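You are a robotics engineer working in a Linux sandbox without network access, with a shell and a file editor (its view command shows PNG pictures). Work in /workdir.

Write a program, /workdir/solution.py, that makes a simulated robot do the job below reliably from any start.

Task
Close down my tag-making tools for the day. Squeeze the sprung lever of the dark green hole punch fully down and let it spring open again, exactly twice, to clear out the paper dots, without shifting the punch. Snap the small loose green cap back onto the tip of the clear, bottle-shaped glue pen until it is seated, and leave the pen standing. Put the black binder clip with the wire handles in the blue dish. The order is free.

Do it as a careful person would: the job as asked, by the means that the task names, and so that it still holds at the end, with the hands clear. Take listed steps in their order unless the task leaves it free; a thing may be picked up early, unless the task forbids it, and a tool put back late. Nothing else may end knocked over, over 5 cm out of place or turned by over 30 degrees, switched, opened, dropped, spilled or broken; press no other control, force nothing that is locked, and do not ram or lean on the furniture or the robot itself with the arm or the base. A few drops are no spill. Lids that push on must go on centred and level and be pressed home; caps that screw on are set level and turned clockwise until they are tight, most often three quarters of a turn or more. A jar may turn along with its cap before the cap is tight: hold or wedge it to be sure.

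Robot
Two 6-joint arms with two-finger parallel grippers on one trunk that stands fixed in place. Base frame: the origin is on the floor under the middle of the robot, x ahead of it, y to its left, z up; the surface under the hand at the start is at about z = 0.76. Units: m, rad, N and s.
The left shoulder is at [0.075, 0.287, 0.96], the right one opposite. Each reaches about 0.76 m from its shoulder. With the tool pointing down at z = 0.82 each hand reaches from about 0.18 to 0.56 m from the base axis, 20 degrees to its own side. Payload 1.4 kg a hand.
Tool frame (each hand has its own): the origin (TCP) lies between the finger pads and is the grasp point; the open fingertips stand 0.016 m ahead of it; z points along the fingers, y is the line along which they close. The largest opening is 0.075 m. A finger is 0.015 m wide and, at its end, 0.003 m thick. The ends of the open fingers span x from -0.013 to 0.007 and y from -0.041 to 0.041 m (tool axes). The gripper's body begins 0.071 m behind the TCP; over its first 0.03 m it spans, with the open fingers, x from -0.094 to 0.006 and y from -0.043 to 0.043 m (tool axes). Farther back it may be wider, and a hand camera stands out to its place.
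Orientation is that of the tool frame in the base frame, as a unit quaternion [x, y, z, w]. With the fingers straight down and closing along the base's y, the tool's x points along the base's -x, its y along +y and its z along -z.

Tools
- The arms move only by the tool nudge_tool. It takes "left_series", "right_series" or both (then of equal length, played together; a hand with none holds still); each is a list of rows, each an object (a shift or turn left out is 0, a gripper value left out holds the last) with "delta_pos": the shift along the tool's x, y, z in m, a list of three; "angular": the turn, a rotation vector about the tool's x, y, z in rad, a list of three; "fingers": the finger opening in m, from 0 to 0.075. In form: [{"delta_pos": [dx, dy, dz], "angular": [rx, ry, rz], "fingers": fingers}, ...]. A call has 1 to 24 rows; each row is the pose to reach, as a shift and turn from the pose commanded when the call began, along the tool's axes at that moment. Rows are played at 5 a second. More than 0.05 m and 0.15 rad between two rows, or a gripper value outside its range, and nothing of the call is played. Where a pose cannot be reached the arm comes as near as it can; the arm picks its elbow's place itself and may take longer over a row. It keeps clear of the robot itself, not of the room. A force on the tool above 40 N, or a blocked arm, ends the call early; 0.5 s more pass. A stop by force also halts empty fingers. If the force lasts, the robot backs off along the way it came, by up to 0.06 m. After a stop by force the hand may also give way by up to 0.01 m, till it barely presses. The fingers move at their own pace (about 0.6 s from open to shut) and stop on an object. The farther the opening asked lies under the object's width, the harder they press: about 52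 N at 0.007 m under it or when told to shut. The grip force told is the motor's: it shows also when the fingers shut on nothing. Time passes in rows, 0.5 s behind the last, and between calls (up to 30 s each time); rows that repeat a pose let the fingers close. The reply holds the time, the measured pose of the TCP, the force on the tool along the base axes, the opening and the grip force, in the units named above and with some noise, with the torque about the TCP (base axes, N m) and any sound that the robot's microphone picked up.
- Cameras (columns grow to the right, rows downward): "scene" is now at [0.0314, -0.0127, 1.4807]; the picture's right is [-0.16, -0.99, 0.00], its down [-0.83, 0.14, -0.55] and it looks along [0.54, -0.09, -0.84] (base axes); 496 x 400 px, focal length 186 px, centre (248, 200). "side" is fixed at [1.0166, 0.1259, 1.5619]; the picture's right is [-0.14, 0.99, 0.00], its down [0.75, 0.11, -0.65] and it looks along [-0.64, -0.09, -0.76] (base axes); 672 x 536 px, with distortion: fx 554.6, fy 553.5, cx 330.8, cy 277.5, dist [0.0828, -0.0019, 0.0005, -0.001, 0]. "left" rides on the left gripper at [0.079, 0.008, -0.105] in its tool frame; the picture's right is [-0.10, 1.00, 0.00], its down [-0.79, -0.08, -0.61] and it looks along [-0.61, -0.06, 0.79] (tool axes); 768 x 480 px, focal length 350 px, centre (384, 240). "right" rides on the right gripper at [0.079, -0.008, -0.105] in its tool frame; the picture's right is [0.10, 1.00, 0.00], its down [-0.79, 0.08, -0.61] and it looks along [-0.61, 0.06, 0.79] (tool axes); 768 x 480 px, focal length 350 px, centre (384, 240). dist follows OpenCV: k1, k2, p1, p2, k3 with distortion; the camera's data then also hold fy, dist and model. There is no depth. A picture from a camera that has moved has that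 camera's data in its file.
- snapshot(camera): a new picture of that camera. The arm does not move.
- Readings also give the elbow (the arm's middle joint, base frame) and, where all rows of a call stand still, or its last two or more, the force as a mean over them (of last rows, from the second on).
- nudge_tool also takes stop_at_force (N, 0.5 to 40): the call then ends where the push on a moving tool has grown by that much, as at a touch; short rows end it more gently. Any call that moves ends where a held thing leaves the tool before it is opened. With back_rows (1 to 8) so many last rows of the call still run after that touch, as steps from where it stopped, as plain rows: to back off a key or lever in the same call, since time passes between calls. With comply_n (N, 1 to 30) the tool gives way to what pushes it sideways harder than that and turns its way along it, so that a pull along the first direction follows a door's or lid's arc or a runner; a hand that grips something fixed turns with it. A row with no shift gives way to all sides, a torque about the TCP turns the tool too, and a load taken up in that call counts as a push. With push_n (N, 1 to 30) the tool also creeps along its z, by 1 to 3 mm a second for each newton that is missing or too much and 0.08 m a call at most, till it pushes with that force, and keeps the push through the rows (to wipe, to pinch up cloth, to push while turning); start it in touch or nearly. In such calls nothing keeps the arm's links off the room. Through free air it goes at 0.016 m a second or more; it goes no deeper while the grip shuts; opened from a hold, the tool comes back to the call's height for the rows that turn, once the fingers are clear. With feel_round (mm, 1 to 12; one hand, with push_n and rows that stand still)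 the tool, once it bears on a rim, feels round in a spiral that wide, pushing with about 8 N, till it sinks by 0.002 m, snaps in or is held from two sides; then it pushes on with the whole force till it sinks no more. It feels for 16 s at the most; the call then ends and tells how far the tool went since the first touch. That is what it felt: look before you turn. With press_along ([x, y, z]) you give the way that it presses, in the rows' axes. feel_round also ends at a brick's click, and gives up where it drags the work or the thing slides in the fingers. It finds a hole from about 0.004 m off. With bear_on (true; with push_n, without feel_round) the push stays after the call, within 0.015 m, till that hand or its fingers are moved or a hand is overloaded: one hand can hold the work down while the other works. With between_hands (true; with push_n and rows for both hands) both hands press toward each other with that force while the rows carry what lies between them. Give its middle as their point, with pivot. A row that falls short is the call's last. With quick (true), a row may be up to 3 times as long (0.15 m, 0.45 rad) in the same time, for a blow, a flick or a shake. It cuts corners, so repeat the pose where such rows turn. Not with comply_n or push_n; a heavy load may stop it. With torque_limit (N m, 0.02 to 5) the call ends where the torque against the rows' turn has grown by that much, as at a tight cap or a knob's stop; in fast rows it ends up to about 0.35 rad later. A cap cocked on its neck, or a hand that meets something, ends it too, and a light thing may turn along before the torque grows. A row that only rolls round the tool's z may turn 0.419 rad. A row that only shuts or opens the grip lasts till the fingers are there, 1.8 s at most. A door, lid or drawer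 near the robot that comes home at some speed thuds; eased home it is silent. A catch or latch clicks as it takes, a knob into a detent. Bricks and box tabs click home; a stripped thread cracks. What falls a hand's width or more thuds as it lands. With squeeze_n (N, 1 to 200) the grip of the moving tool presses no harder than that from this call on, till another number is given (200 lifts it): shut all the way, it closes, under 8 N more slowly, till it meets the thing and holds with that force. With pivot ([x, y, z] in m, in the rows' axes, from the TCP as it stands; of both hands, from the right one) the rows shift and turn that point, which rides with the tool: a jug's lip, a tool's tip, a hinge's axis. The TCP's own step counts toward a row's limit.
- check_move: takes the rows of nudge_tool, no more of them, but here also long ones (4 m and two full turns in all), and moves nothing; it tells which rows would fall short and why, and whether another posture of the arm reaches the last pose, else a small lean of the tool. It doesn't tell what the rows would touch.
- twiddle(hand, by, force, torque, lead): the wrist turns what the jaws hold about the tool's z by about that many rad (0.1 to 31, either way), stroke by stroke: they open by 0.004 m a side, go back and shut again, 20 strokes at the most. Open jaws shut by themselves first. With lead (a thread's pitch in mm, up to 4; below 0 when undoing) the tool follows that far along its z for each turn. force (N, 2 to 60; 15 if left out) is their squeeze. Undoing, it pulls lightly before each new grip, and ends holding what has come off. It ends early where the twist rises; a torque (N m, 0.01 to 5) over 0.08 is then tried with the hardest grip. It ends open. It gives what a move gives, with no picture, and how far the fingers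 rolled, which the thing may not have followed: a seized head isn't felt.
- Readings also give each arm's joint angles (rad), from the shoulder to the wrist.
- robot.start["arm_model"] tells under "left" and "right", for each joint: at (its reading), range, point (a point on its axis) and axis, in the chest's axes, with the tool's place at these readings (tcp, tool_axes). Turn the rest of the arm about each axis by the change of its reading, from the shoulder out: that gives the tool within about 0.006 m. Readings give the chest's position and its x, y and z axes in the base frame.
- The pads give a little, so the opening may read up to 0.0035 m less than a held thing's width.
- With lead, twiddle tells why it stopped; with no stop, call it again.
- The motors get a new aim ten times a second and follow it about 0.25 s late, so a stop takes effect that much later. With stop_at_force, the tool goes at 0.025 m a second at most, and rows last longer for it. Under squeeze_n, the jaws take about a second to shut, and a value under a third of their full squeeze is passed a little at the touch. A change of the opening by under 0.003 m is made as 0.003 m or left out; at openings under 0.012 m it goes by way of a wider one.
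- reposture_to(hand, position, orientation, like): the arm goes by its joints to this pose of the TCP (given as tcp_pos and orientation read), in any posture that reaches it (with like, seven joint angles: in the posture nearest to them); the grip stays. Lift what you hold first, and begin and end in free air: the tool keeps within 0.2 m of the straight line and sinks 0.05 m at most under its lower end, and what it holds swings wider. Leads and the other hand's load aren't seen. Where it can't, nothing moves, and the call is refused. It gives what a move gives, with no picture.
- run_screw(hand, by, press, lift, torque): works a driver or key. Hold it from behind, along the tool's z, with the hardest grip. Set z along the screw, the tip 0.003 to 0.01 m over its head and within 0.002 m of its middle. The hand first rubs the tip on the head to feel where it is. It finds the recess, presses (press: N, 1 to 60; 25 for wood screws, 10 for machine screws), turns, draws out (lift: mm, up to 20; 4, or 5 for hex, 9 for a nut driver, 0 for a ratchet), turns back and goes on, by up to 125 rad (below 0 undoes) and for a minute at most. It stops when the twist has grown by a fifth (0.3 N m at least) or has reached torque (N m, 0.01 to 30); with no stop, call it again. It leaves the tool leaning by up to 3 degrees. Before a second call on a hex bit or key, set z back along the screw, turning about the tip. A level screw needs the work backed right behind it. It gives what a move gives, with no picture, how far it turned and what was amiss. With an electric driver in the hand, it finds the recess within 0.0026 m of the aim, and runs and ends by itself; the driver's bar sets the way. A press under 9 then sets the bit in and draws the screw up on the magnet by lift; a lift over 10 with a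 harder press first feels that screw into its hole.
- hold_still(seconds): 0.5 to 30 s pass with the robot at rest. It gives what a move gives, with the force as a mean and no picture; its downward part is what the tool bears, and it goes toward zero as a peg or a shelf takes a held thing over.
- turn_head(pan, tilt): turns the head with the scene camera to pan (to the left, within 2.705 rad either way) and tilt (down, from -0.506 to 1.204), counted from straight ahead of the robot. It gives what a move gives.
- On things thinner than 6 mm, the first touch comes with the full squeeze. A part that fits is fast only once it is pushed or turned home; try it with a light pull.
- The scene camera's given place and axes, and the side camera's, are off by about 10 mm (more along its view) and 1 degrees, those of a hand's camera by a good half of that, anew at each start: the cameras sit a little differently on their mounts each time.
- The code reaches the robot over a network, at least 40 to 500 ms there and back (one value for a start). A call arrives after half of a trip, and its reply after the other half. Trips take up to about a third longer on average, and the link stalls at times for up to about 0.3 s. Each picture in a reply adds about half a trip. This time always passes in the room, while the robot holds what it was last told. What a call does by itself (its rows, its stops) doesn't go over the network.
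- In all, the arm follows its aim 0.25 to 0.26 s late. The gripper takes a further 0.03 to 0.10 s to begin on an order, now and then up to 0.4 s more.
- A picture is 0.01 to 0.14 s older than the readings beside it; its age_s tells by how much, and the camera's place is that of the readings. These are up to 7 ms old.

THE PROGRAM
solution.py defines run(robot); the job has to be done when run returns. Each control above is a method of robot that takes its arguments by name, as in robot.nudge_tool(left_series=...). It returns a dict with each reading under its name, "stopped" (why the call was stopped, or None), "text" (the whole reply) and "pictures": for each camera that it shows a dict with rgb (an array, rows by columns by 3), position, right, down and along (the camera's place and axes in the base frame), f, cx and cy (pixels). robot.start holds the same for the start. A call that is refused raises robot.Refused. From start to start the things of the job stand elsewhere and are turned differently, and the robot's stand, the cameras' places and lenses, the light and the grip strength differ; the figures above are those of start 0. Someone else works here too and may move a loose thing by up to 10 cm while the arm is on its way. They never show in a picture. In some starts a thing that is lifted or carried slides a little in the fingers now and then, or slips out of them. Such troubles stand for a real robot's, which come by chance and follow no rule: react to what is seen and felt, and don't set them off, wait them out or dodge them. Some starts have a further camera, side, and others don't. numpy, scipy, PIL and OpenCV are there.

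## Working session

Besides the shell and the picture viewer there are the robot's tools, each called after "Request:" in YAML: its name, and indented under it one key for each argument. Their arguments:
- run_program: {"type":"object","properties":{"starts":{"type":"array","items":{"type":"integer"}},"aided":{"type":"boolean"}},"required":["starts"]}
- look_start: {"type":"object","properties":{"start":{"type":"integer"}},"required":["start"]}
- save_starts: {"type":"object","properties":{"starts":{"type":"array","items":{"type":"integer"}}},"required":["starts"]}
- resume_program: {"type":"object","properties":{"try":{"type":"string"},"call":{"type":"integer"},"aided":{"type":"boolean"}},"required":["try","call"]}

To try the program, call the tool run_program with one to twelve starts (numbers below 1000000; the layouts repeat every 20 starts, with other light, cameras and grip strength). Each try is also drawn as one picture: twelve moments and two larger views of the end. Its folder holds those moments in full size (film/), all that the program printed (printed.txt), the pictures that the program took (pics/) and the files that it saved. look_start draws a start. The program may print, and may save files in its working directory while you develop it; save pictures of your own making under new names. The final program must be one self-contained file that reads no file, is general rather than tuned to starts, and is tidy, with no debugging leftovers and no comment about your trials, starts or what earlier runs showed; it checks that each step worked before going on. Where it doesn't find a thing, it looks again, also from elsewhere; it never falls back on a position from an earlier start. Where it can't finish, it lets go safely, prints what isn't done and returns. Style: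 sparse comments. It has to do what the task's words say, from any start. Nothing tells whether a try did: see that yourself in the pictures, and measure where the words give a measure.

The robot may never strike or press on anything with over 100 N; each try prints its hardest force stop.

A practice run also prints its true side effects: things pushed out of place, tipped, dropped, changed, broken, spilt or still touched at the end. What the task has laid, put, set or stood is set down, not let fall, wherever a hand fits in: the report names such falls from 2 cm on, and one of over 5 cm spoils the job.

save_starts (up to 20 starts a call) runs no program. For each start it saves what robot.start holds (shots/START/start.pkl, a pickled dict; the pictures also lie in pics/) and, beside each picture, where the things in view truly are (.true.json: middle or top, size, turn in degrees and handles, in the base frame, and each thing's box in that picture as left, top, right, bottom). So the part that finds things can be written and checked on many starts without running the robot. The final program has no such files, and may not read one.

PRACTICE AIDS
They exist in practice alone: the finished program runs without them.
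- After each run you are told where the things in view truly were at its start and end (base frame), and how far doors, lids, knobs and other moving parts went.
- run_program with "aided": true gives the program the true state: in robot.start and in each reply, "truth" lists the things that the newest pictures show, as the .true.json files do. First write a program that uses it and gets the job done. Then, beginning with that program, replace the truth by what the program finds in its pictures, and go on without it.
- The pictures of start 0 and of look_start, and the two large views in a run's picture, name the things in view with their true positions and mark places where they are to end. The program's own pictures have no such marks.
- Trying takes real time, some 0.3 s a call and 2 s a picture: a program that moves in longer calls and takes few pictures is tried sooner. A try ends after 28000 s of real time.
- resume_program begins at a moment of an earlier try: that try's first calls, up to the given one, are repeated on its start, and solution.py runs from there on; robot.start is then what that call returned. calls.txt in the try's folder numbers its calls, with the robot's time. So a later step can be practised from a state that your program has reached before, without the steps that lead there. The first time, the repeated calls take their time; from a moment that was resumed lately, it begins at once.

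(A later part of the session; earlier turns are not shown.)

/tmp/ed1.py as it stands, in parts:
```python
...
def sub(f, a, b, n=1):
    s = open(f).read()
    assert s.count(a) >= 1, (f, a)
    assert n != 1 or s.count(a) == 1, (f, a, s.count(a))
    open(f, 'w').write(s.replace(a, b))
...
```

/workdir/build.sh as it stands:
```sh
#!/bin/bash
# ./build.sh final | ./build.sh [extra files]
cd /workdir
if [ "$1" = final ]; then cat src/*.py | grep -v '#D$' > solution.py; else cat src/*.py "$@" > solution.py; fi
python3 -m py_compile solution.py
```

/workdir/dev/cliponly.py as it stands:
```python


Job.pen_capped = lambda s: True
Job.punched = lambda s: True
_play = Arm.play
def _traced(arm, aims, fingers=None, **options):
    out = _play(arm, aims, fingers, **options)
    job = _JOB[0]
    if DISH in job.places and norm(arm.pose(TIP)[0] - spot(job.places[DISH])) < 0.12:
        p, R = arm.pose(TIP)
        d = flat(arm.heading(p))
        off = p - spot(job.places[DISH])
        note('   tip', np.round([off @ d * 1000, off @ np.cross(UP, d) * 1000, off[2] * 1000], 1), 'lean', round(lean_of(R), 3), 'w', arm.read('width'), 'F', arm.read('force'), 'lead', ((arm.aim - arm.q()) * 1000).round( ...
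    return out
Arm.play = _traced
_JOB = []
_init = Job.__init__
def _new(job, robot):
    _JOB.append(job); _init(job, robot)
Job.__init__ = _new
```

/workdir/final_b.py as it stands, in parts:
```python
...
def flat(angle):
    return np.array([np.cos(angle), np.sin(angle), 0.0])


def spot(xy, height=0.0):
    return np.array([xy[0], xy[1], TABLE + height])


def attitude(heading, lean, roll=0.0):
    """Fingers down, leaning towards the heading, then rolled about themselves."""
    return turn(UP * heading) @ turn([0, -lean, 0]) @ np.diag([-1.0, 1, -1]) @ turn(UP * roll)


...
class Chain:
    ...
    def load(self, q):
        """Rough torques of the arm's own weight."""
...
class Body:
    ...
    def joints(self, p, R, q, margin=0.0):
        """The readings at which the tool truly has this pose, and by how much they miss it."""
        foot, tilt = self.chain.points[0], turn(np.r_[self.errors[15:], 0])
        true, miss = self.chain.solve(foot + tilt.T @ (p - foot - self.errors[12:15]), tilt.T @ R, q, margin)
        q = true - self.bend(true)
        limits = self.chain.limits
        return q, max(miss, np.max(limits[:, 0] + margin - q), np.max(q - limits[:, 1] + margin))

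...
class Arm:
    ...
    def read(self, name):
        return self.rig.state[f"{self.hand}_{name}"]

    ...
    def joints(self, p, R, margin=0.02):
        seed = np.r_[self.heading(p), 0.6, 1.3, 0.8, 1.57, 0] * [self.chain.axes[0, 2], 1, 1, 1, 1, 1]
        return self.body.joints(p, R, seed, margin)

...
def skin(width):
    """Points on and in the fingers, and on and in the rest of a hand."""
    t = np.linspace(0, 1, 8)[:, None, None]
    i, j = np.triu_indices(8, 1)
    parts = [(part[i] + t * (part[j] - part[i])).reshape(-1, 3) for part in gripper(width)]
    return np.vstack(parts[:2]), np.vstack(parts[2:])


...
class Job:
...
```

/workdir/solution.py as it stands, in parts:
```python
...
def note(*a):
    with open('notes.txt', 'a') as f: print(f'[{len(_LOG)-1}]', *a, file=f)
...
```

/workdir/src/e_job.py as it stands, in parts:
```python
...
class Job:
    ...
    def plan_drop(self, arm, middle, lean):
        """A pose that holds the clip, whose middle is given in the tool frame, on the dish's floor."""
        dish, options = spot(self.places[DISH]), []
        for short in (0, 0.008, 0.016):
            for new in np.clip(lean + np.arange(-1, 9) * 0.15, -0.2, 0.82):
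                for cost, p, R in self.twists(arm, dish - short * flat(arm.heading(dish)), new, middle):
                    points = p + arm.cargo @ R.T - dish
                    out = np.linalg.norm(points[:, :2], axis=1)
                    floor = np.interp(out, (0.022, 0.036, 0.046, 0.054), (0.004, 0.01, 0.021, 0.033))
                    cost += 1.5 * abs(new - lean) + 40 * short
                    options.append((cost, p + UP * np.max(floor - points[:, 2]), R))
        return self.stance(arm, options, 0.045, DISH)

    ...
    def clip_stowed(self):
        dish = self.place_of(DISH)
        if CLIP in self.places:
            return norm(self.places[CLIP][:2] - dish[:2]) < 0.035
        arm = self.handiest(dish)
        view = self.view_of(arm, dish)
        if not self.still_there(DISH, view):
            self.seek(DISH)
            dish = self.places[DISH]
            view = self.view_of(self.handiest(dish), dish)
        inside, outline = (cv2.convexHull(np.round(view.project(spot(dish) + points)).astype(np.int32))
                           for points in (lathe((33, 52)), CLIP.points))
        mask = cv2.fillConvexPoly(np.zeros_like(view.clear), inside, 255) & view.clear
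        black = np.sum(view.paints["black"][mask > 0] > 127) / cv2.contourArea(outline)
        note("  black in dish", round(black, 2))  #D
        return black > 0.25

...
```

Request:
run_program:
  starts: [7420,300]
  aided: true

```text
start 7420: the program ran to its end; ended at 195 s after 110 calls; force stops 0; side effects: none; picture: runs/048_start7420/film.png
truly, at the start (base frame, m): punch lever middle [0.333, -0.191, 0.81], turned to -0.0 degrees (shut 0.0, open 22.0); glue pen middle [0.382, -0.062, 0.817], turned -58.0 degrees; binder clip middle [0.433, 0.09, 0.768], turned 45.0 degrees; blue sorting dish middle [0.722, 0.173, 0.776], turned -109.0 degrees; one-hole punch middle [0.322, -0.18, 0.78], turned -135.0 degrees; cap of the glue pen middle [0.481, -0.014, 0.769], turned -135.0 degrees; stapler arm middle [0.461, -0.359, 0.774], turned to -0.0 degrees (shut 0.0, open 7.0); staple magazine middle [0.444, -0.373, 0.774], turned to -0.0 degrees (shut 0.0, open 4.0); rose-gold stapler middle [0.437, -0.382, 0.774], turned -32.0 degrees; cream hang card with a checked header middle [0.582, -0.235, 0.762], turned -130.0 degrees; brown kraft card middle [0.475, -0.388, 0.76], turned -101.0 degrees; plain white card middle [0.608, -0.244, 0.76], turned -142.0 degrees; aged tan card middle [0.547, -0.356, 0.761], turned -180.0 degrees; blue side tab of the game carton middle [0.662, -0.139, 0.772], turned to -0.0 degrees (shut -5.0, open 150.0); strip of tape backing middle [0.555, -0.381, 0.762], its own corners [[0.557, -0.366, 0.763], [0.546, -0.392, 0.762], [0.552, -0.396, 0.762], [0.564, -0.368, 0.763]], 100% lying open; windmill postage stamp middle [0.658, -0.266, 0.762], turned -131.0 degrees
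truly, at the end (base frame, m): punch lever middle [0.333, -0.191, 0.81], turned to -0.0 degrees (shut 0.0, open 22.0); glue pen middle [0.382, -0.062, 0.817], turned -58.0 degrees; binder clip middle [0.717, 0.174, 0.789], turned 79.0 degrees; blue sorting dish middle [0.735, 0.171, 0.776], turned -106.0 degrees; strip of white gauze middle [0.223, -0.477, 0.761], its own corners [[0.257, -0.412, 0.761], [0.16, -0.521, 0.76], [0.187, -0.544, 0.76], [0.283, -0.434, 0.762]], 96% lying open; art brush middle [0.35, -0.612, 0.765], turned -45.0 degrees; rose-gold stapler middle [0.437, -0.382, 0.774], turned -32.0 degrees; staple magazine middle [0.444, -0.373, 0.774], turned to -0.0 degrees (shut 0.0, open 4.0); pale yellow card middle [0.456, -0.495, 0.76], turned -141.0 degrees; stapler arm middle [0.461, -0.359, 0.774], turned to -0.0 degrees (shut 0.0, open 7.0); brown kraft card middle [0.475, -0.388, 0.76], turned -101.0 degrees; cut-out tea card middle [0.488, -0.555, 0.764], turned -149.0 degrees; open white scrap box middle [0.513, -0.565, 0.782], turned -139.0 degrees; narrow dust flap of the white box middle [0.553, -0.515, 0.81], turned to -0.0 degrees (shut 155.0, open 0.0); piece of inked corrugated board middle [0.55, -0.486, 0.762], turned -135.0 degrees; strip of peeled liner middle [0.546, -0.496, 0.764], turned -152.0 degrees
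truly, parts that move: punch lever turns from 0 (shut) to 22 (open) degrees: -0 at the start, -0 to -0 on the way, -0 at the end; stapler arm turns from 0 (shut) to 7 (open) degrees: -0 at the start, -0 to -0 on the way, -0 at the end; staple magazine turns from 0 (shut) to 4 (open) degrees: -0 at the start, -0 to -0 on the way, -0 at the end; blue side tab of the game carton turns from -5 (shut) to 150 (open) degrees: -0 at the start, -0 to -0 on the way, -0 at the end; narrow dust flap of the white box turns from 155 (shut) to 0 (open) degrees: -0 at the start, -0 to -0 on the way, -0 at the end; barcode flap of the game carton turns from -5 (shut) to 150 (open) degrees: -0 at the start, -0 to -0 on the way, -0 at the end

start 300: the program ran to its end; ended at 150 s after 80 calls; force stops 0; side effects: none; picture: runs/048_start300/film.png
truly, at the start (base frame, m): punch lever middle [0.333, -0.191, 0.81], turned to -0.0 degrees (shut 0.0, open 22.0); glue pen middle [0.382, -0.062, 0.817], turned -58.0 degrees; binder clip middle [0.433, 0.09, 0.768], turned 45.0 degrees; blue sorting dish middle [0.722, 0.173, 0.776], turned -109.0 degrees; one-hole punch middle [0.322, -0.18, 0.78], turned -135.0 degrees; cap of the glue pen middle [0.481, -0.014, 0.769], turned -135.0 degrees; stapler arm middle [0.461, -0.359, 0.774], turned to -0.0 degrees (shut 0.0, open 7.0); staple magazine middle [0.444, -0.373, 0.774], turned to -0.0 degrees (shut 0.0, open 4.0); rose-gold stapler middle [0.437, -0.382, 0.774], turned -32.0 degrees; cream hang card with a checked header middle [0.582, -0.235, 0.762], turned -130.0 degrees; brown kraft card middle [0.475, -0.388, 0.76], turned -101.0 degrees; plain white card middle [0.608, -0.244, 0.76], turned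 -142.0 degrees; aged tan card middle [0.547, -0.356, 0.761], turned -180.0 degrees; blue side tab of the game carton middle [0.662, -0.139, 0.772], turned to -0.0 degrees (shut -5.0, open 150.0); strip of tape backing middle [0.555, -0.381, 0.762], its own corners [[0.557, -0.366, 0.763], [0.546, -0.392, 0.762], [0.552, -0.396, 0.762], [0.564, -0.368, 0.763]], 100% lying open; windmill postage stamp middle [0.658, -0.266, 0.762], turned -131.0 degrees
truly, at the end (base frame, m): punch lever middle [0.333, -0.191, 0.81], turned to -0.0 degrees (shut 0.0, open 22.0); glue pen middle [0.382, -0.062, 0.817], turned -58.0 degrees; binder clip middle [0.705, 0.179, 0.776], turned 78.0 degrees; blue sorting dish middle [0.719, 0.174, 0.776], turned -108.0 degrees; strip of white gauze middle [0.223, -0.477, 0.761], its own corners [[0.257, -0.412, 0.761], [0.16, -0.521, 0.76], [0.187, -0.544, 0.76], [0.283, -0.434, 0.762]], 96% lying open; art brush middle [0.35, -0.612, 0.765], turned -45.0 degrees; rose-gold stapler middle [0.437, -0.382, 0.774], turned -32.0 degrees; staple magazine middle [0.444, -0.373, 0.774], turned to -0.0 degrees (shut 0.0, open 4.0); pale yellow card middle [0.456, -0.495, 0.76], turned -141.0 degrees; stapler arm middle [0.461, -0.359, 0.774], turned to -0.0 degrees (shut 0.0, open 7.0); brown kraft card middle [0.475, -0.388, 0.76], turned -101.0 degrees; cut-out tea card middle [0.488, -0.555, 0.764], turned -149.0 degrees; open white scrap box middle [0.513, -0.565, 0.782], turned -139.0 degrees; narrow dust flap of the white box middle [0.553, -0.515, 0.81], turned to -0.0 degrees (shut 155.0, open 0.0); piece of inked corrugated board middle [0.55, -0.486, 0.762], turned -135.0 degrees; strip of peeled liner middle [0.546, -0.496, 0.764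], turned -152.0 degrees
truly, parts that move: punch lever turns from 0 (shut) to 22 (open) degrees: -0 at the start, -0 to -0 on the way, -0 at the end; stapler arm turns from 0 (shut) to 7 (open) degrees: -0 at the start, -0 to -0 on the way, -0 at the end; staple magazine turns from 0 (shut) to 4 (open) degrees: -0 at the start, -0 to -0 on the way, -0 at the end; blue side tab of the game carton turns from -5 (shut) to 150 (open) degrees: -0 at the start, -0 to -0 on the way, -0 at the end; narrow dust flap of the white box turns from 155 (shut) to 0 (open) degrees: -0 at the start, -0 to -0 on the way, -0 at the end; barcode flap of the game carton turns from -5 (shut) to 150 (open) degrees: -0 at the start, -0 to -0 on the way, -0 at the end
```

```bash
cd /workdir && for s in 7420 300; do echo == $s; grep "find blue" runs/048_start$s/notes.txt; awk '/plan drop/{f=1} f' runs/048_start$s/notes.txt | sed -E "s/'glue p': \([^)]*\)//; s/'cap of': \([^)]*\)//" | cut -c1-230 | head -24; done
```

```text
== 7420
[34] find blue dish 6 [np.float64(0.89)] [0.7283 0.1642 0.    ]
[52] plan drop 1.3449999999999998 [ 0.7165 -0.1456 -0.6822] [-0.0165  0.0034  0.0414]
[55]    tip [-9.6 -0.3 73. ] lean 0.815 w 0.0308 F [-5.7, 0.7, 0.4] lead [ -1.  26. -18.  -3.  -1.   1.] q2 0.593
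[56]   TRUE {, 'binder': ([0.693, 0.178, 0.835], [0.032, 0.053, 0.017], 79.0), 'blue s': ([0.722, 0.173, 0.776], [0.112, 0.109, 0.033], -109.0), }
[56]   check blue dish 0.95 1.0 [-0.3  0.9  0. ] 0.94
[56]   settle 0 [ 2.5 -0.4 -4.3 -3.3 -4.5  0.8]
[57]    tip [-7.3  0.1 38.9] lean 0.826 w 0.0308 F [-4.4, 1.7, 2.6] lead [-0. 30. -7. -5. -2.  3.] q2 0.674
[58]    tip [-5.2  0.1 32. ] lean 0.836 w 0.0308 F [-8.0, 0.6, 2.4] lead [ -0.  33. -19.  18.  -2.   3.] q2 0.686
[59]    tip [-8.2  0.2 22.6] lean 0.812 w 0.0308 F [-3.2, 0.8, 1.8] lead [-0.  9. 11. -5. -2.  3.] q2 0.656
[60]    tip [-7.3  0.2 23. ] lean 0.819 w 0.0308 F [0.4, -0.4, -0.6] lead [ -0. -11.   0.  12.  -2.   3.] q2 0.667
[60]   UNSETTLED [-0.1 -0.1  5.5 -2.5 -0.6  0.8]
[60]   clip width 0.0308
[61]   TRUE {, 'binder': ([0.697, 0.178, 0.787], [0.032, 0.053, 0.017], 79.0), 'blue s': ([0.725, 0.173, 0.79], [0.112, 0.109, 0.033], -107.0), }
[61]   check blue dish 0.64 0.97 [-4.4  1.6  0. ] 0.62
[62]    tip [-8.6 -1.2 21.6] lean 0.819 w 0.0448 F [4.1, -0.8, -0.9] lead [ -2.  -1. -26.  28.  -2.   3.] q2 0.693
[63]    tip [-9.1 -0.1 78.1] lean 0.821 w 0.0448 F [4.1, -0.4, -0.8] lead [ -1.  -5. -20.   8.  -2.   3.] q2 0.585
[67]   TRUE {, 'binder': ([0.717, 0.174, 0.789], [0.032, 0.053, 0.017], 79.0), 'blue s': ([0.735, 0.171, 0.776], [0.112, 0.109, 0.033], -106.0), }
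[67]   check blue dish 0.91 1.0 [12.7 -1.4  0. ] 0.71
[67]   black in dish 0.25
[69]   TRUE {, 'binder': ([0.717, 0.174, 0.789], [0.032, 0.053, 0.017], 79.0), 'blue s': ([0.735, 0.171, 0.776], [0.112, 0.109, 0.033], -106.0)}
[71]   TRUE {, 'binder': ([0.717, 0.174, 0.789], [0.032, 0.053, 0.017], 79.0), 'blue s': ([0.735, 0.171, 0.776], [0.112, 0.109, 0.033], -106.0), }
[73]   TRUE {, 'binder': ([0.717, 0.174, 0.789], [0.032, 0.053, 0.017], 79.0), 'blue s': ([0.735, 0.171, 0.776], [0.112, 0.109, 0.033], -106.0), }
[73] find binder clip 5 [0.5] None
[75]   TRUE {, 'binder': ([0.717, 0.174, 0.789], [0.032, 0.053, 0.017], 79.0), 'blue s': ([0.735, 0.171, 0.776], [0.112, 0.109, 0.033], -106.0), }
[77]   TRUE {, 'binder': ([0.717, 0.174, 0.789], [0.032, 0.053, 0.017], 79.0), 'blue s': ([0.735, 0.171, 0.776], [0.112, 0.109, 0.033], -106.0), }
== 300
[34] find blue dish 6 [np.float64(0.9)] [0.7276 0.1613 0.    ]
[66] plan drop 1.3449999999999998 [ 0.7158 -0.1488 -0.6822] [-0.0178  0.0037  0.0426]
[69]    tip [-7.2 -2.3 72.4] lean 0.815 w 0.0307 F [-6.8, 1.9, 0.2] lead [ -3. -14.  59. -37.  -0.  -2.] q2 0.567
[70]   TRUE {, 'binder': ([0.697, 0.176, 0.835], [0.032, 0.053, 0.017], 79.0), 'blue s': ([0.722, 0.173, 0.776], [0.112, 0.109, 0.033], -109.0), }
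[70]   check blue dish 0.95 1.0 [-0.2  0.7  0. ] 0.94
[70]   settle 0 [-0.6  2.1 -2.4 -0.2 -5.3  0.8]
[71]    tip [-9.7 -1.1 28.3] lean 0.818 w 0.0307 F [-2.2, -0.1, 2.1] lead [ -2.  11. -10.  10.  -1.  -3.] q2 0.717
[71]   settle 0 [ 1.2  0.8  1.3  0.4 -2.2 -0.1]
[71]   clip width 0.0307
[72]   TRUE {, 'binder': ([0.696, 0.176, 0.792], [0.032, 0.053, 0.017], 79.0), 'blue s': ([0.719, 0.174, 0.776], [0.112, 0.109, 0.033], -108.0), }
[72]   check blue dish 0.81 1.0 [-6.9  3.   0. ] 0.76
[73]    tip [-9.8 -1.  28.5] lean 0.817 w 0.0447 F [-6.3, 1.6, 1.7] lead [-2. 10. -7.  7. -1. -3.] q2 0.714
[74]    tip [-11.5   1.4  76.3] lean 0.81 w 0.0447 F [5.0, -1.2, -1.0] lead [  2.  -5. -29.  11.  -1.  -3.] q2 0.609
[77]   TRUE {, 'binder': ([0.705, 0.179, 0.776], [0.032, 0.053, 0.017], 78.0), 'blue s': ([0.719, 0.174, 0.776], [0.112, 0.109, 0.033], -108.0), }
[77]   check blue dish 0.85 1.0 [-3.2  1.   0. ] 0.82
[77]   black in dish 0.92
[79]   TRUE {, 'binder': ([0.705, 0.179, 0.776], [0.032, 0.053, 0.017], 78.0), 'blue s': ([0.719, 0.174, 0.776], [0.112, 0.109, 0.033], -108.0), }
[79]   check blue dish 0.84 1.0 [-3.1  1.   0. ] 0.81
[79]   black in dish 0.93
```

```bash
cd /workdir && export OMP_NUM_THREADS=1 OPENBLAS_NUM_THREADS=1; grep -h "black in dish" runs/0[234]*/notes.txt | awk '{print $NF}' | sort -n | uniq -c | awk '$2<0.7' | tr '\n' ';'; echo; grep -H "plan drop" runs/0[234]*/notes.txt | awk '{split($1,a,"/"); printf "%s %.2f\n", a[2], $4}' | awk '$2>0.5' | tr '\n' ';'; echo; cat > dev/t64.py <<'E'
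import sys, pickle, numpy as np
sys.path.insert(0,'.')
import importlib.util
spec=importlib.util.spec_from_file_location('s','final_b.py'); s=importlib.util.module_from_spec(spec); spec.loader.exec_module(s)
start=pickle.load(open('shots/0/start.pkl','rb'))
class R: pass
r=R(); r.start=start; r.Refused=Exception
job=s.Job(r); arm=job.arms[0]
print(arm.foot, arm.chain.limits.round(2).tolist())
fingers,rest=s.skin(0.045)
for lean in (0.75,0.82,0.86,0.9,0.95,1.0):
    for h in (0.014,0.02,0.028,0.048):
        Rm=s.attitude(-0.17,lean); out=[]
        for lim in (0.06,0.02):
            d=0.6
            while arm.joints(s.spot(arm.foot+(d+0.001)*s.flat(-0.17),h)-Rm@s.TIP,Rm,lim)[1]<5e-4: d+=0.001
            out.append(round(d,3))
        p=s.spot(arm.foot+d*s.flat(-0.17),h)-Rm@s.TIP
        print(lean,h,out,'cam clear',round(((p+rest@Rm.T)[:,2].min()-0.76)*1000), arm.joints(p,Rm)[0].round(2))
E
python3 dev/t64.py
```

```text
      4 0.0;      1 0.25;      1 0.29;      2 0.54;      1 0.55;      1 0.56;      1 0.57;      3 0.58;      3 0.66;      1 0.68;      2 0.69;
025_start100 1.34;048_start300 1.34;048_start7420 1.34;
[0.06   0.3001 0.9192] [[-2.58, 3.02], [-1.54, 2.06], [0.55, 3.05], [-1.54, 1.54], [0.03, 3.11], [-2.06, 2.06]]
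0.75 0.014 [0.666, 0.667] cam clear 31 [ 0.17  1.32  0.59  0.46  1.57 -0.  ]
0.75 0.02 [0.665, 0.667] cam clear 37 [ 0.17  1.31  0.58  0.47  1.57 -0.  ]
0.75 0.028 [0.665, 0.666] cam clear 45 [ 0.17  1.29  0.59  0.49  1.57 -0.  ]
0.75 0.048 [0.662, 0.664] cam clear 65 [ 0.17  1.26  0.58  0.53  1.57 -0.  ]
0.82 0.014 [0.681, 0.683] cam clear 21 [ 0.17  1.34  0.58  0.37  1.57 -0.  ]
0.82 0.02 [0.681, 0.683] cam clear 27 [ 0.17  1.34  0.57  0.39  1.57 -0.  ]
0.82 0.028 [0.68, 0.682] cam clear 35 [ 0.17  1.31  0.59  0.4   1.57 -0.  ]
0.82 0.048 [0.679, 0.68] cam clear 55 [ 0.17  1.27  0.59  0.44  1.57 -0.  ]
0.86 0.014 [0.69, 0.692] cam clear 14 [ 0.17  1.36  0.57  0.32  1.57 -0.  ]
0.86 0.02 [0.689, 0.691] cam clear 20 [ 0.17  1.34  0.59  0.33  1.57 -0.  ]
0.86 0.028 [0.689, 0.691] cam clear 28 [ 0.17  1.33  0.58  0.35  1.57 -0.  ]
0.86 0.048 [0.687, 0.689] cam clear 48 [ 0.17  1.29  0.59  0.38  1.57 -0.  ]
0.9 0.014 [0.698, 0.7] cam clear 8 [ 0.17  1.37  0.57  0.27  1.57 -0.  ]
0.9 0.02 [0.698, 0.7] cam clear 14 [ 0.17  1.36  0.57  0.28  1.57 -0.  ]
0.9 0.028 [0.697, 0.699] cam clear 22 [ 0.17  1.34  0.59  0.29  1.57 -0.  ]
0.9 0.048 [0.696, 0.698] cam clear 42 [ 0.17  1.3   0.58  0.33  1.57 -0.  ]
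0.95 0.014 [0.708, 0.709] cam clear 0 [ 0.17  1.38  0.59  0.19  1.57 -0.  ]
0.95 0.02 [0.707, 0.709] cam clear 6 [ 0.17  1.37  0.59  0.21  1.57 -0.  ]
0.95 0.028 [0.707, 0.709] cam clear 14 [ 0.17  1.36  0.58  0.22  1.57 -0.  ]
0.95 0.048 [0.706, 0.708] cam clear 34 [ 0.17  1.32  0.58  0.26  1.57 -0.  ]
1.0 0.014 [0.717, 0.718] cam clear -7 [ 0.17  1.4   0.59  0.13  1.57 -0.  ]
1.0 0.02 [0.717, 0.718] cam clear -1 [ 0.17  1.39  0.59  0.14  1.57 -0.  ]
1.0 0.028 [0.717, 0.718] cam clear 7 [ 0.17  1.37  0.59  0.15  1.57 -0.  ]
1.0 0.048 [0.716, 0.718] cam clear 27 [ 0.17  1.34  0.58  0.2   1.57 -0.  ]
```

```bash
cd /workdir && python3 - <<'E'
exec(open('/tmp/ed1.py').read())
f='src/e_job.py'
sub(f,"""        for short in (0, 0.008, 0.016):
            for new in np.clip(lean + np.arange(-1, 9) * 0.15, -0.2, 0.82):
""","""        leans = [new for new in lean + np.arange(-1, 9) * 0.15 if -0.2 < new < 0.8] + [0.82, 0.85, 0.88]
        for short in np.arange(5) * 0.004:
            for new in leans:
""")
sub(f,"cost += 1.5 * abs(new - lean) + 40 * short","cost += 1.5 * abs(new - lean) + 120 * short")
sub(f,"return black > 0.25","return black > 0.12")
E
./build.sh dev/rec.py dev/cliponly.py; sed -n '/def plan_drop/,/return self.stance/p' src/e_job.py
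```

```text
    def plan_drop(self, arm, middle, lean):
        """A pose that holds the clip, whose middle is given in the tool frame, on the dish's floor."""
        dish, options = spot(self.places[DISH]), []
        leans = [new for new in lean + np.arange(-1, 9) * 0.15 if -0.2 < new < 0.8] + [0.82, 0.85, 0.88]
        for short in np.arange(5) * 0.004:
            for new in leans:
                for cost, p, R in self.twists(arm, dish - short * flat(arm.heading(dish)), new, middle):
                    points = p + arm.cargo @ R.T - dish
                    out = np.linalg.norm(points[:, :2], axis=1)
                    floor = np.interp(out, (0.022, 0.036, 0.046, 0.054), (0.004, 0.01, 0.021, 0.033))
                    cost += 1.5 * abs(new - lean) + 120 * short
                    options.append((cost, p + UP * np.max(floor - points[:, 2]), R))
        return self.stance(arm, options, 0.045, DISH)
```

Request:
run_program:
  starts: [7420,300,100,200]
  aided: true

```text
start 7420: the program ran to its end; ended at 120 s after 69 calls; force stops 0; side effects: none; picture: runs/049_start7420/film.png
truly, at the start (base frame, m): punch lever middle [0.333, -0.191, 0.81], turned to -0.0 degrees (shut 0.0, open 22.0); glue pen middle [0.382, -0.062, 0.817], turned -58.0 degrees; binder clip middle [0.433, 0.09, 0.768], turned 45.0 degrees; blue sorting dish middle [0.722, 0.173, 0.776], turned -109.0 degrees; one-hole punch middle [0.322, -0.18, 0.78], turned -135.0 degrees; cap of the glue pen middle [0.481, -0.014, 0.769], turned -135.0 degrees; stapler arm middle [0.461, -0.359, 0.774], turned to -0.0 degrees (shut 0.0, open 7.0); staple magazine middle [0.444, -0.373, 0.774], turned to -0.0 degrees (shut 0.0, open 4.0); rose-gold stapler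 middle [0.437, -0.382, 0.774], turned -32.0 degrees; cream hang card with a checked header middle [0.582, -0.235, 0.762], turned -130.0 degrees; brown kraft card middle [0.475, -0.388, 0.76], turned -101.0 degrees; plain white card middle [0.608, -0.244, 0.76], turned -142.0 degrees; aged tan card middle [0.547, -0.356, 0.761], turned -180.0 degrees; blue side tab of the game carton middle [0.662, -0.139, 0.772], turned to -0.0 degrees (shut -5.0, open 150.0); strip of tape backing middle [0.555, -0.381, 0.762], its own corners [[0.557, -0.366, 0.763], [0.546, -0.392, 0.762], [0.552, -0.396, 0.762], [0.564, -0.368, 0.763]], 100% lying open; windmill postage stamp middle [0.658, -0.266, 0.762], turned -131.0 degrees
truly, at the end (base frame, m): punch lever middle [0.333, -0.191, 0.81], turned to -0.0 degrees (shut 0.0, open 22.0); glue pen middle [0.382, -0.062, 0.817], turned -58.0 degrees; binder clip middle [0.713, 0.174, 0.772], turned 79.0 degrees; blue sorting dish middle [0.721, 0.173, 0.776], turned -108.0 degrees; strip of white gauze middle [0.223, -0.477, 0.761], its own corners [[0.257, -0.412, 0.761], [0.16, -0.521, 0.76], [0.187, -0.544, 0.76], [0.283, -0.434, 0.762]], 96% lying open; art brush middle [0.35, -0.612, 0.765], turned -45.0 degrees; rose-gold stapler middle [0.437, -0.382, 0.774], turned -32.0 degrees; staple magazine middle [0.444, -0.373, 0.774], turned to -0.0 degrees (shut 0.0, open 4.0); pale yellow card middle [0.456, -0.495, 0.76], turned -141.0 degrees; stapler arm middle [0.461, -0.359, 0.774], turned to -0.0 degrees (shut 0.0, open 7.0); brown kraft card middle [0.475, -0.388, 0.76], turned -101.0 degrees; cut-out tea card middle [0.488, -0.555, 0.764], turned -149.0 degrees; open white scrap box middle [0.513, -0.565, 0.782], turned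 -139.0 degrees; narrow dust flap of the white box middle [0.553, -0.515, 0.81], turned to -0.0 degrees (shut 155.0, open 0.0); piece of inked corrugated board middle [0.55, -0.486, 0.762], turned -135.0 degrees; strip of peeled liner middle [0.546, -0.496, 0.764], turned -152.0 degrees
truly, parts that move: punch lever turns from 0 (shut) to 22 (open) degrees: -0 at the start, -0 to -0 on the way, -0 at the end; stapler arm turns from 0 (shut) to 7 (open) degrees: -0 at the start, -0 to -0 on the way, -0 at the end; staple magazine turns from 0 (shut) to 4 (open) degrees: -0 at the start, -0 to -0 on the way, -0 at the end; blue side tab of the game carton turns from -5 (shut) to 150 (open) degrees: -0 at the start, -0 to -0 on the way, -0 at the end; narrow dust flap of the white box turns from 155 (shut) to 0 (open) degrees: -0 at the start, -0 to -0 on the way, -0 at the end; barcode flap of the game carton turns from -5 (shut) to 150 (open) degrees: -0 at the start, -0 to -0 on the way, -0 at the end

start 300: the program ran to its end; ended at 128 s after 69 calls; force stops 0; side effects: none; picture: runs/049_start300/film.png
truly, at the start (base frame, m): punch lever middle [0.333, -0.191, 0.81], turned to -0.0 degrees (shut 0.0, open 22.0); glue pen middle [0.382, -0.062, 0.817], turned -58.0 degrees; binder clip middle [0.433, 0.09, 0.768], turned 45.0 degrees; blue sorting dish middle [0.722, 0.173, 0.776], turned -109.0 degrees; one-hole punch middle [0.322, -0.18, 0.78], turned -135.0 degrees; cap of the glue pen middle [0.481, -0.014, 0.769], turned -135.0 degrees; stapler arm middle [0.461, -0.359, 0.774], turned to -0.0 degrees (shut 0.0, open 7.0); staple magazine middle [0.444, -0.373, 0.774], turned to -0.0 degrees (shut 0.0, open 4.0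); rose-gold stapler middle [0.437, -0.382, 0.774], turned -32.0 degrees; cream hang card with a checked header middle [0.582, -0.235, 0.762], turned -130.0 degrees; brown kraft card middle [0.475, -0.388, 0.76], turned -101.0 degrees; plain white card middle [0.608, -0.244, 0.76], turned -142.0 degrees; aged tan card middle [0.547, -0.356, 0.761], turned -180.0 degrees; blue side tab of the game carton middle [0.662, -0.139, 0.772], turned to -0.0 degrees (shut -5.0, open 150.0); strip of tape backing middle [0.555, -0.381, 0.762], its own corners [[0.557, -0.366, 0.763], [0.546, -0.392, 0.762], [0.552, -0.396, 0.762], [0.564, -0.368, 0.763]], 100% lying open; windmill postage stamp middle [0.658, -0.266, 0.762], turned -131.0 degrees
truly, at the end (base frame, m): punch lever middle [0.333, -0.191, 0.81], turned to -0.0 degrees (shut 0.0, open 22.0); glue pen middle [0.382, -0.062, 0.817], turned -58.0 degrees; binder clip middle [0.715, 0.173, 0.774], turned 76.0 degrees; blue sorting dish middle [0.722, 0.173, 0.776], turned -109.0 degrees; strip of white gauze middle [0.223, -0.477, 0.761], its own corners [[0.257, -0.412, 0.761], [0.16, -0.521, 0.76], [0.187, -0.544, 0.76], [0.283, -0.434, 0.762]], 96% lying open; art brush middle [0.35, -0.612, 0.765], turned -45.0 degrees; rose-gold stapler middle [0.437, -0.382, 0.774], turned -32.0 degrees; staple magazine middle [0.444, -0.373, 0.774], turned to -0.0 degrees (shut 0.0, open 4.0); pale yellow card middle [0.456, -0.495, 0.76], turned -141.0 degrees; stapler arm middle [0.461, -0.359, 0.774], turned to -0.0 degrees (shut 0.0, open 7.0); brown kraft card middle [0.475, -0.388, 0.76], turned -101.0 degrees; cut-out tea card middle [0.488, -0.555, 0.764], turned -149.0 degrees; open white scrap box middle [0.513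, -0.565, 0.782], turned -139.0 degrees; narrow dust flap of the white box middle [0.553, -0.515, 0.81], turned to -0.0 degrees (shut 155.0, open 0.0); piece of inked corrugated board middle [0.55, -0.486, 0.762], turned -135.0 degrees; strip of peeled liner middle [0.546, -0.496, 0.764], turned -152.0 degrees
truly, parts that move: punch lever turns from 0 (shut) to 22 (open) degrees: -0 at the start, -0 to -0 on the way, -0 at the end; stapler arm turns from 0 (shut) to 7 (open) degrees: -0 at the start, -0 to -0 on the way, -0 at the end; staple magazine turns from 0 (shut) to 4 (open) degrees: -0 at the start, -0 to -0 on the way, -0 at the end; blue side tab of the game carton turns from -5 (shut) to 150 (open) degrees: -0 at the start, -0 to -0 on the way, -0 at the end; narrow dust flap of the white box turns from 155 (shut) to 0 (open) degrees: -0 at the start, -0 to -0 on the way, -0 at the end; barcode flap of the game carton turns from -5 (shut) to 150 (open) degrees: -0 at the start, -0 to -0 on the way, -0 at the end

start 100: the program ran to its end; ended at 111 s after 67 calls; force stops 0; side effects: none; picture: runs/049_start100/film.png
truly, at the start (base frame, m): punch lever middle [0.333, -0.191, 0.81], turned to -0.0 degrees (shut 0.0, open 22.0); glue pen middle [0.382, -0.062, 0.817], turned -58.0 degrees; binder clip middle [0.433, 0.09, 0.768], turned 45.0 degrees; blue sorting dish middle [0.722, 0.173, 0.776], turned -109.0 degrees; one-hole punch middle [0.322, -0.18, 0.78], turned -135.0 degrees; cap of the glue pen middle [0.481, -0.014, 0.769], turned -135.0 degrees; stapler arm middle [0.461, -0.359, 0.774], turned to -0.0 degrees (shut 0.0, open 7.0); staple magazine middle [0.444, -0.373, 0.774], turned to -0.0 degrees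 (shut 0.0, open 4.0); rose-gold stapler middle [0.437, -0.382, 0.774], turned -32.0 degrees; cream hang card with a checked header middle [0.582, -0.235, 0.762], turned -130.0 degrees; brown kraft card middle [0.475, -0.388, 0.76], turned -101.0 degrees; plain white card middle [0.608, -0.244, 0.76], turned -142.0 degrees; aged tan card middle [0.547, -0.356, 0.761], turned -180.0 degrees; blue side tab of the game carton middle [0.661, -0.14, 0.772], turned to -0.0 degrees (shut -5.0, open 150.0); strip of tape backing middle [0.555, -0.381, 0.762], its own corners [[0.557, -0.366, 0.763], [0.546, -0.392, 0.762], [0.552, -0.396, 0.762], [0.564, -0.368, 0.763]], 100% lying open; windmill postage stamp middle [0.658, -0.266, 0.762], turned -131.0 degrees
truly, at the end (base frame, m): punch lever middle [0.333, -0.191, 0.81], turned to -0.0 degrees (shut 0.0, open 22.0); glue pen middle [0.382, -0.062, 0.817], turned -58.0 degrees; binder clip middle [0.714, 0.173, 0.772], turned 80.0 degrees; blue sorting dish middle [0.721, 0.173, 0.776], turned -109.0 degrees; strip of white gauze middle [0.223, -0.477, 0.761], its own corners [[0.257, -0.412, 0.761], [0.16, -0.521, 0.76], [0.187, -0.544, 0.76], [0.283, -0.434, 0.762]], 96% lying open; art brush middle [0.35, -0.612, 0.765], turned -45.0 degrees; rose-gold stapler middle [0.437, -0.382, 0.774], turned -32.0 degrees; staple magazine middle [0.444, -0.373, 0.774], turned to -0.0 degrees (shut 0.0, open 4.0); pale yellow card middle [0.456, -0.495, 0.76], turned -141.0 degrees; stapler arm middle [0.461, -0.359, 0.774], turned to -0.0 degrees (shut 0.0, open 7.0); brown kraft card middle [0.475, -0.388, 0.76], turned -101.0 degrees; cut-out tea card middle [0.488, -0.555, 0.764], turned -149.0 degrees; open white scrap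 box middle [0.512, -0.565, 0.782], turned -139.0 degrees; narrow dust flap of the white box middle [0.553, -0.515, 0.81], turned to -0.0 degrees (shut 155.0, open 0.0); piece of inked corrugated board middle [0.55, -0.486, 0.762], turned -135.0 degrees; strip of peeled liner middle [0.545, -0.497, 0.764], turned -152.0 degrees
truly, parts that move: punch lever turns from 0 (shut) to 22 (open) degrees: -0 at the start, -0 to -0 on the way, -0 at the end; stapler arm turns from 0 (shut) to 7 (open) degrees: -0 at the start, -0 to -0 on the way, -0 at the end; staple magazine turns from 0 (shut) to 4 (open) degrees: -0 at the start, -0 to -0 on the way, -0 at the end; blue side tab of the game carton turns from -5 (shut) to 150 (open) degrees: -0 at the start, -0 to -0 on the way, -0 at the end; narrow dust flap of the white box turns from 155 (shut) to 0 (open) degrees: -0 at the start, -0 to -0 on the way, -0 at the end; barcode flap of the game carton turns from -5 (shut) to 150 (open) degrees: -0 at the start, -0 to -0 on the way, -0 at the end

start 200: the program ran to its end; ended at 125 s after 68 calls; force stops 0; side effects: none; picture: runs/049_start200/film.png
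truly, at the start (base frame, m): punch lever middle [0.333, -0.191, 0.81], turned to -0.0 degrees (shut 0.0, open 22.0); glue pen middle [0.382, -0.062, 0.817], turned -58.0 degrees; binder clip middle [0.433, 0.09, 0.768], turned 45.0 degrees; blue sorting dish middle [0.722, 0.173, 0.776], turned -109.0 degrees; one-hole punch middle [0.322, -0.18, 0.78], turned -135.0 degrees; cap of the glue pen middle [0.481, -0.014, 0.769], turned -135.0 degrees; stapler arm middle [0.461, -0.359, 0.774], turned to -0.0 degrees (shut 0.0, open 7.0); staple magazine middle [0.444, -0.373, 0.774], turned to -0.0 degrees (shut 0.0, open 4.0); rose-gold stapler middle [0.437, -0.382, 0.774], turned -32.0 degrees; cream hang card with a checked header middle [0.582, -0.235, 0.762], turned -130.0 degrees; brown kraft card middle [0.475, -0.388, 0.76], turned -101.0 degrees; aged tan card middle [0.547, -0.356, 0.761], turned -180.0 degrees; plain white card middle [0.608, -0.244, 0.76], turned -142.0 degrees; strip of tape backing middle [0.555, -0.381, 0.762], its own corners [[0.557, -0.366, 0.763], [0.546, -0.392, 0.762], [0.552, -0.396, 0.762], [0.564, -0.368, 0.763]], 100% lying open; blue side tab of the game carton middle [0.662, -0.139, 0.772], turned to -0.0 degrees (shut -5.0, open 150.0); windmill postage stamp middle [0.658, -0.266, 0.762], turned -131.0 degrees
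truly, at the end (base frame, m): punch lever middle [0.333, -0.191, 0.81], turned to -0.0 degrees (shut 0.0, open 22.0); glue pen middle [0.382, -0.062, 0.817], turned -58.0 degrees; binder clip middle [0.714, 0.175, 0.774], turned 79.0 degrees; blue sorting dish middle [0.722, 0.173, 0.776], turned -109.0 degrees; strip of white gauze middle [0.223, -0.477, 0.761], its own corners [[0.257, -0.412, 0.761], [0.16, -0.521, 0.76], [0.187, -0.544, 0.76], [0.283, -0.434, 0.762]], 96% lying open; art brush middle [0.35, -0.612, 0.765], turned -45.0 degrees; rose-gold stapler middle [0.437, -0.382, 0.774], turned -32.0 degrees; staple magazine middle [0.444, -0.373, 0.774], turned to -0.0 degrees (shut 0.0, open 4.0); pale yellow card middle [0.456, -0.495, 0.76], turned -141.0 degrees; stapler arm middle [0.461, -0.359, 0.774], turned to -0.0 degrees (shut 0.0, open 7.0); brown kraft card middle [0.475, -0.388, 0.76], turned -101.0 degrees; cut-out tea card middle [0.488, -0.555, 0.764], turned -149.0 degrees; open white scrap box middle [0.513, -0.565, 0.782], turned -139.0 degrees; narrow dust flap of the white box middle [0.553, -0.515, 0.81], turned to -0.0 degrees (shut 155.0, open 0.0); piece of inked corrugated board middle [0.55, -0.486, 0.762], turned -135.0 degrees; strip of peeled liner middle [0.546, -0.496, 0.764], turned -152.0 degrees
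truly, parts that move: punch lever turns from 0 (shut) to 22 (open) degrees: -0 at the start, -0 to -0 on the way, -0 at the end; stapler arm turns from 0 (shut) to 7 (open) degrees: -0 at the start, -0 to -0 on the way, -0 at the end; staple magazine turns from 0 (shut) to 4 (open) degrees: -0 at the start, -0 to -0 on the way, -0 at the end; blue side tab of the game carton turns from -5 (shut) to 150 (open) degrees: -0 at the start, -0 to -0 on the way, -0 at the end; narrow dust flap of the white box turns from 155 (shut) to 0 (open) degrees: -0 at the start, -0 to -0 on the way, -0 at the end; barcode flap of the game carton turns from -5 (shut) to 150 (open) degrees: -0 at the start, -0 to -0 on the way, -0 at the end
```

```bash
cd /workdir && for s in 7420 300 100 200; do echo == $s; grep "plan clip" runs/049_start$s/notes.txt; awk '/plan drop/{f=1} f' runs/049_start$s/notes.txt | grep -v "TRUE\|settle\|clip width" | cut -c1-125 | head -11; done
```

```text
== 7420
[37] plan clip 0.5535567241855093 [ 0.4753 -0.4886 -0.7317]
[53] plan drop 1.687096421052909 [ 0.7549 -0.1554 -0.6372] [-0.0027  0.0006  0.0253]
[53]   low
[55]    tip [ 7.2 -0.7 57.3] lean 0.875 w 0.0308 F [4.4, -1.0, 1.0] lead [-5.  8.  9. -9.  4. 10.] q2 0.59
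[56]   check blue dish 0.92 1.0 [-0.9  1.1  0. ] 0.92
[57]    tip [ 7.1 -0.8 16.4] lean 0.876 w 0.0308 F [-10.3, 1.5, 3.0] lead [ -1.   9.  14. -15.   1.   6.] q2 0.644
[58]    tip [ 8.  -0.8 16.7] lean 0.882 w 0.0308 F [-0.8, 0.5, 1.7] lead [-2. 16.  7. -9.  1.  6.] q2 0.651
[59]    tip [ 8.6 -0.7 13.1] lean 0.886 w 0.0308 F [-12.5, 1.5, 2.8] lead [-3. 15.  2.  3. -1.  1.] q2 0.656
[60]   check blue dish 0.78 1.0 [-1.2  1.3  0. ] 0.78
[61]    tip [ 7.8 -0.6 12.2] lean 0.885 w 0.0448 F [-0.3, 0.5, 1.5] lead [-3. 19. -9.  9. -1.  3.] q2 0.667
[62]    tip [ 5.1 -1.1 56.1] lean 0.869 w 0.0448 F [6.5, -0.8, -4.3] lead [ -2. -14. -24.  13.   0.   2.] q2 0.6
[66]   check blue dish 0.85 1.0 [-1.5  0.6  0. ] 0.85
== 300
[37] plan clip 0.5530596643269599 [ 0.4769 -0.487  -0.7317]
[53] plan drop 1.5864671917510837 [ 0.755  -0.1548 -0.6372] [-0.0008  0.0002  0.027 ]
[53]   low
[55]    tip [ 6.5 -1.1 52.8] lean 0.864 w 0.0307 F [2.9, -0.3, 0.5] lead [-5.  8. -9. -3.  3.  5.] q2 0.579
[56]   check blue dish 0.91 1.0 [-0.8  0.9  0. ] 0.91
[57]    tip [ 8.5 -1.2 18.6] lean 0.876 w 0.0307 F [2.6, -0.9, 1.3] lead [ -3.  16.   3. -10.  -2.   1.] q2 0.63
[58]    tip [10.1 -1.2 18.2] lean 0.88 w 0.0307 F [-3.2, 1.0, 2.0] lead [ -4.  13.  18. -21.  -2.   1.] q2 0.614
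[59]    tip [10.6  0.2 17.2] lean 0.883 w 0.0307 F [-1.8, 0.8, 2.2] lead [ -3.  15.  16. -15.  -2.   1.] q2 0.616
[60]   check blue dish 0.82 1.0 [-4.4  1.6  0. ] 0.8
[61]    tip [10.6 -0.2 17.1] lean 0.884 w 0.0447 F [-0.8, -0.1, 2.1] lead [ -3.  17.  11. -11.   0.   1.] q2 0.621
[62]    tip [ 7.5 -1.4 59.2] lean 0.874 w 0.0447 F [3.5, -1.6, -1.3] lead [ -2. -18. -12.   6.  -0.   0.] q2 0.576
[66]   check blue dish 0.85 1.0 [-0.2  0.8  0. ] 0.84
== 100
[37] plan clip 0.5541821054089284 [ 0.4732 -0.4906 -0.7317]
[51] plan drop 1.6003330187819937 [ 0.7546 -0.157  -0.6372] [-0.0039  0.0008  0.0267]
[51]   low
[53]    tip [ 6.8 -1.  58.8] lean 0.877 w 0.0307 F [3.8, -0.5, 1.3] lead [ -5.   3.  18. -11.   4.  10.] q2 0.578
[54]   check blue dish 0.92 1.0 [-1.3  1.8  0. ] 0.9
[55]    tip [ 7.2 -1.7 19.5] lean 0.882 w 0.0307 F [0.6, -0.3, 0.7] lead [-2. 10. 14. -9.  2.  3.] q2 0.644
[56]    tip [ 7.  -1.1 17.4] lean 0.883 w 0.0307 F [0.5, 0.4, 1.6] lead [-4. 16.  5. -1. -1.  1.] q2 0.653
[57]    tip [ 7.2 -1.1 15.4] lean 0.886 w 0.0307 F [1.2, 0.4, 1.4] lead [-5. 18. -3. 10. -1.  1.] q2 0.661
[58]   check blue dish 0.81 1.0 [-7.1  4.6  0. ] 0.77
[59]    tip [ 6.4 -0.7 12.6] lean 0.881 w 0.0447 F [-3.7, 1.2, 0.8] lead [-5. 12.  2.  5. -3.  1.] q2 0.656
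[60]    tip [ 3.6 -1.2 56.6] lean 0.868 w 0.0447 F [-1.1, 0.4, -3.3] lead [ -3. -15. -26.  14.  -3.  -1.] q2 0.599
[64]   check blue dish 0.85 1.0 [-0.7  1.1  0. ] 0.85
== 200
[37] plan clip 0.5519236030675889 [ 0.48   -0.484  -0.7317]
[53] plan drop 1.6110020772249607 [ 0.7554 -0.1532 -0.6372] [-0.0012  0.0002  0.0266]
[53]   low
[55]    tip [ 8.7  0.8 58.4] lean 0.876 w 0.0309 F [1.7, -0.7, 1.4] lead [-1.  8.  7. -7.  8.  4.] q2 0.564
[56]   check blue dish 0.92 1.0 [-0.7  1.6  0. ] 0.91
[57]    tip [ 8.   0.1 20.1] lean 0.878 w 0.0309 F [0.6, -0.4, 2.0] lead [ 1. 23. -6. -7.  2. -1.] q2 0.635
[58]    tip [ 9.4  0.1 16.1] lean 0.884 w 0.0309 F [-2.0, 0.0, 1.5] lead [ 1. 22. -6. -2.  2. -1.] q2 0.635
[59]   check blue dish 0.76 1.0 [-5.   2.5  0. ] 0.74
[60]    tip [ 8.5 -1.2 13.5] lean 0.879 w 0.0449 F [-2.0, 1.0, 1.6] lead [-1. 18. -5. -4.  2. -1.] q2 0.634
[61]    tip [ 8.6 -0.1 63. ] lean 0.884 w 0.0449 F [5.7, -0.2, -1.4] lead [ -0. -11. -16.  13.   0.  -2.] q2 0.581
[65]   check blue dish 0.85 1.0 [-0.   0.8  0. ] 0.85
[65]   black in dish 0.89
```

```bash
cd /workdir && ./build.sh final && python3 dev/lint.py; grep -c "note(\|#D" solution.py; cp solution.py final_c.py; rm -rf src_v8; cp -r src src_v8; diff final_b.py solution.py
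```

```text
undefined set()
0
1430,1431c1430,1432
<         for short in (0, 0.008, 0.016):
<             for new in np.clip(lean + np.arange(-1, 9) * 0.15, -0.2, 0.82):
---
>         leans = [new for new in lean + np.arange(-1, 9) * 0.15 if -0.2 < new < 0.8] + [0.82, 0.85, 0.88]
>         for short in np.arange(5) * 0.004:
>             for new in leans:
1436c1437
<                     cost += 1.5 * abs(new - lean) + 40 * short
---
>                     cost += 1.5 * abs(new - lean) + 120 * short
1514c1515
<         return black > 0.25
---
>         return black > 0.12
```

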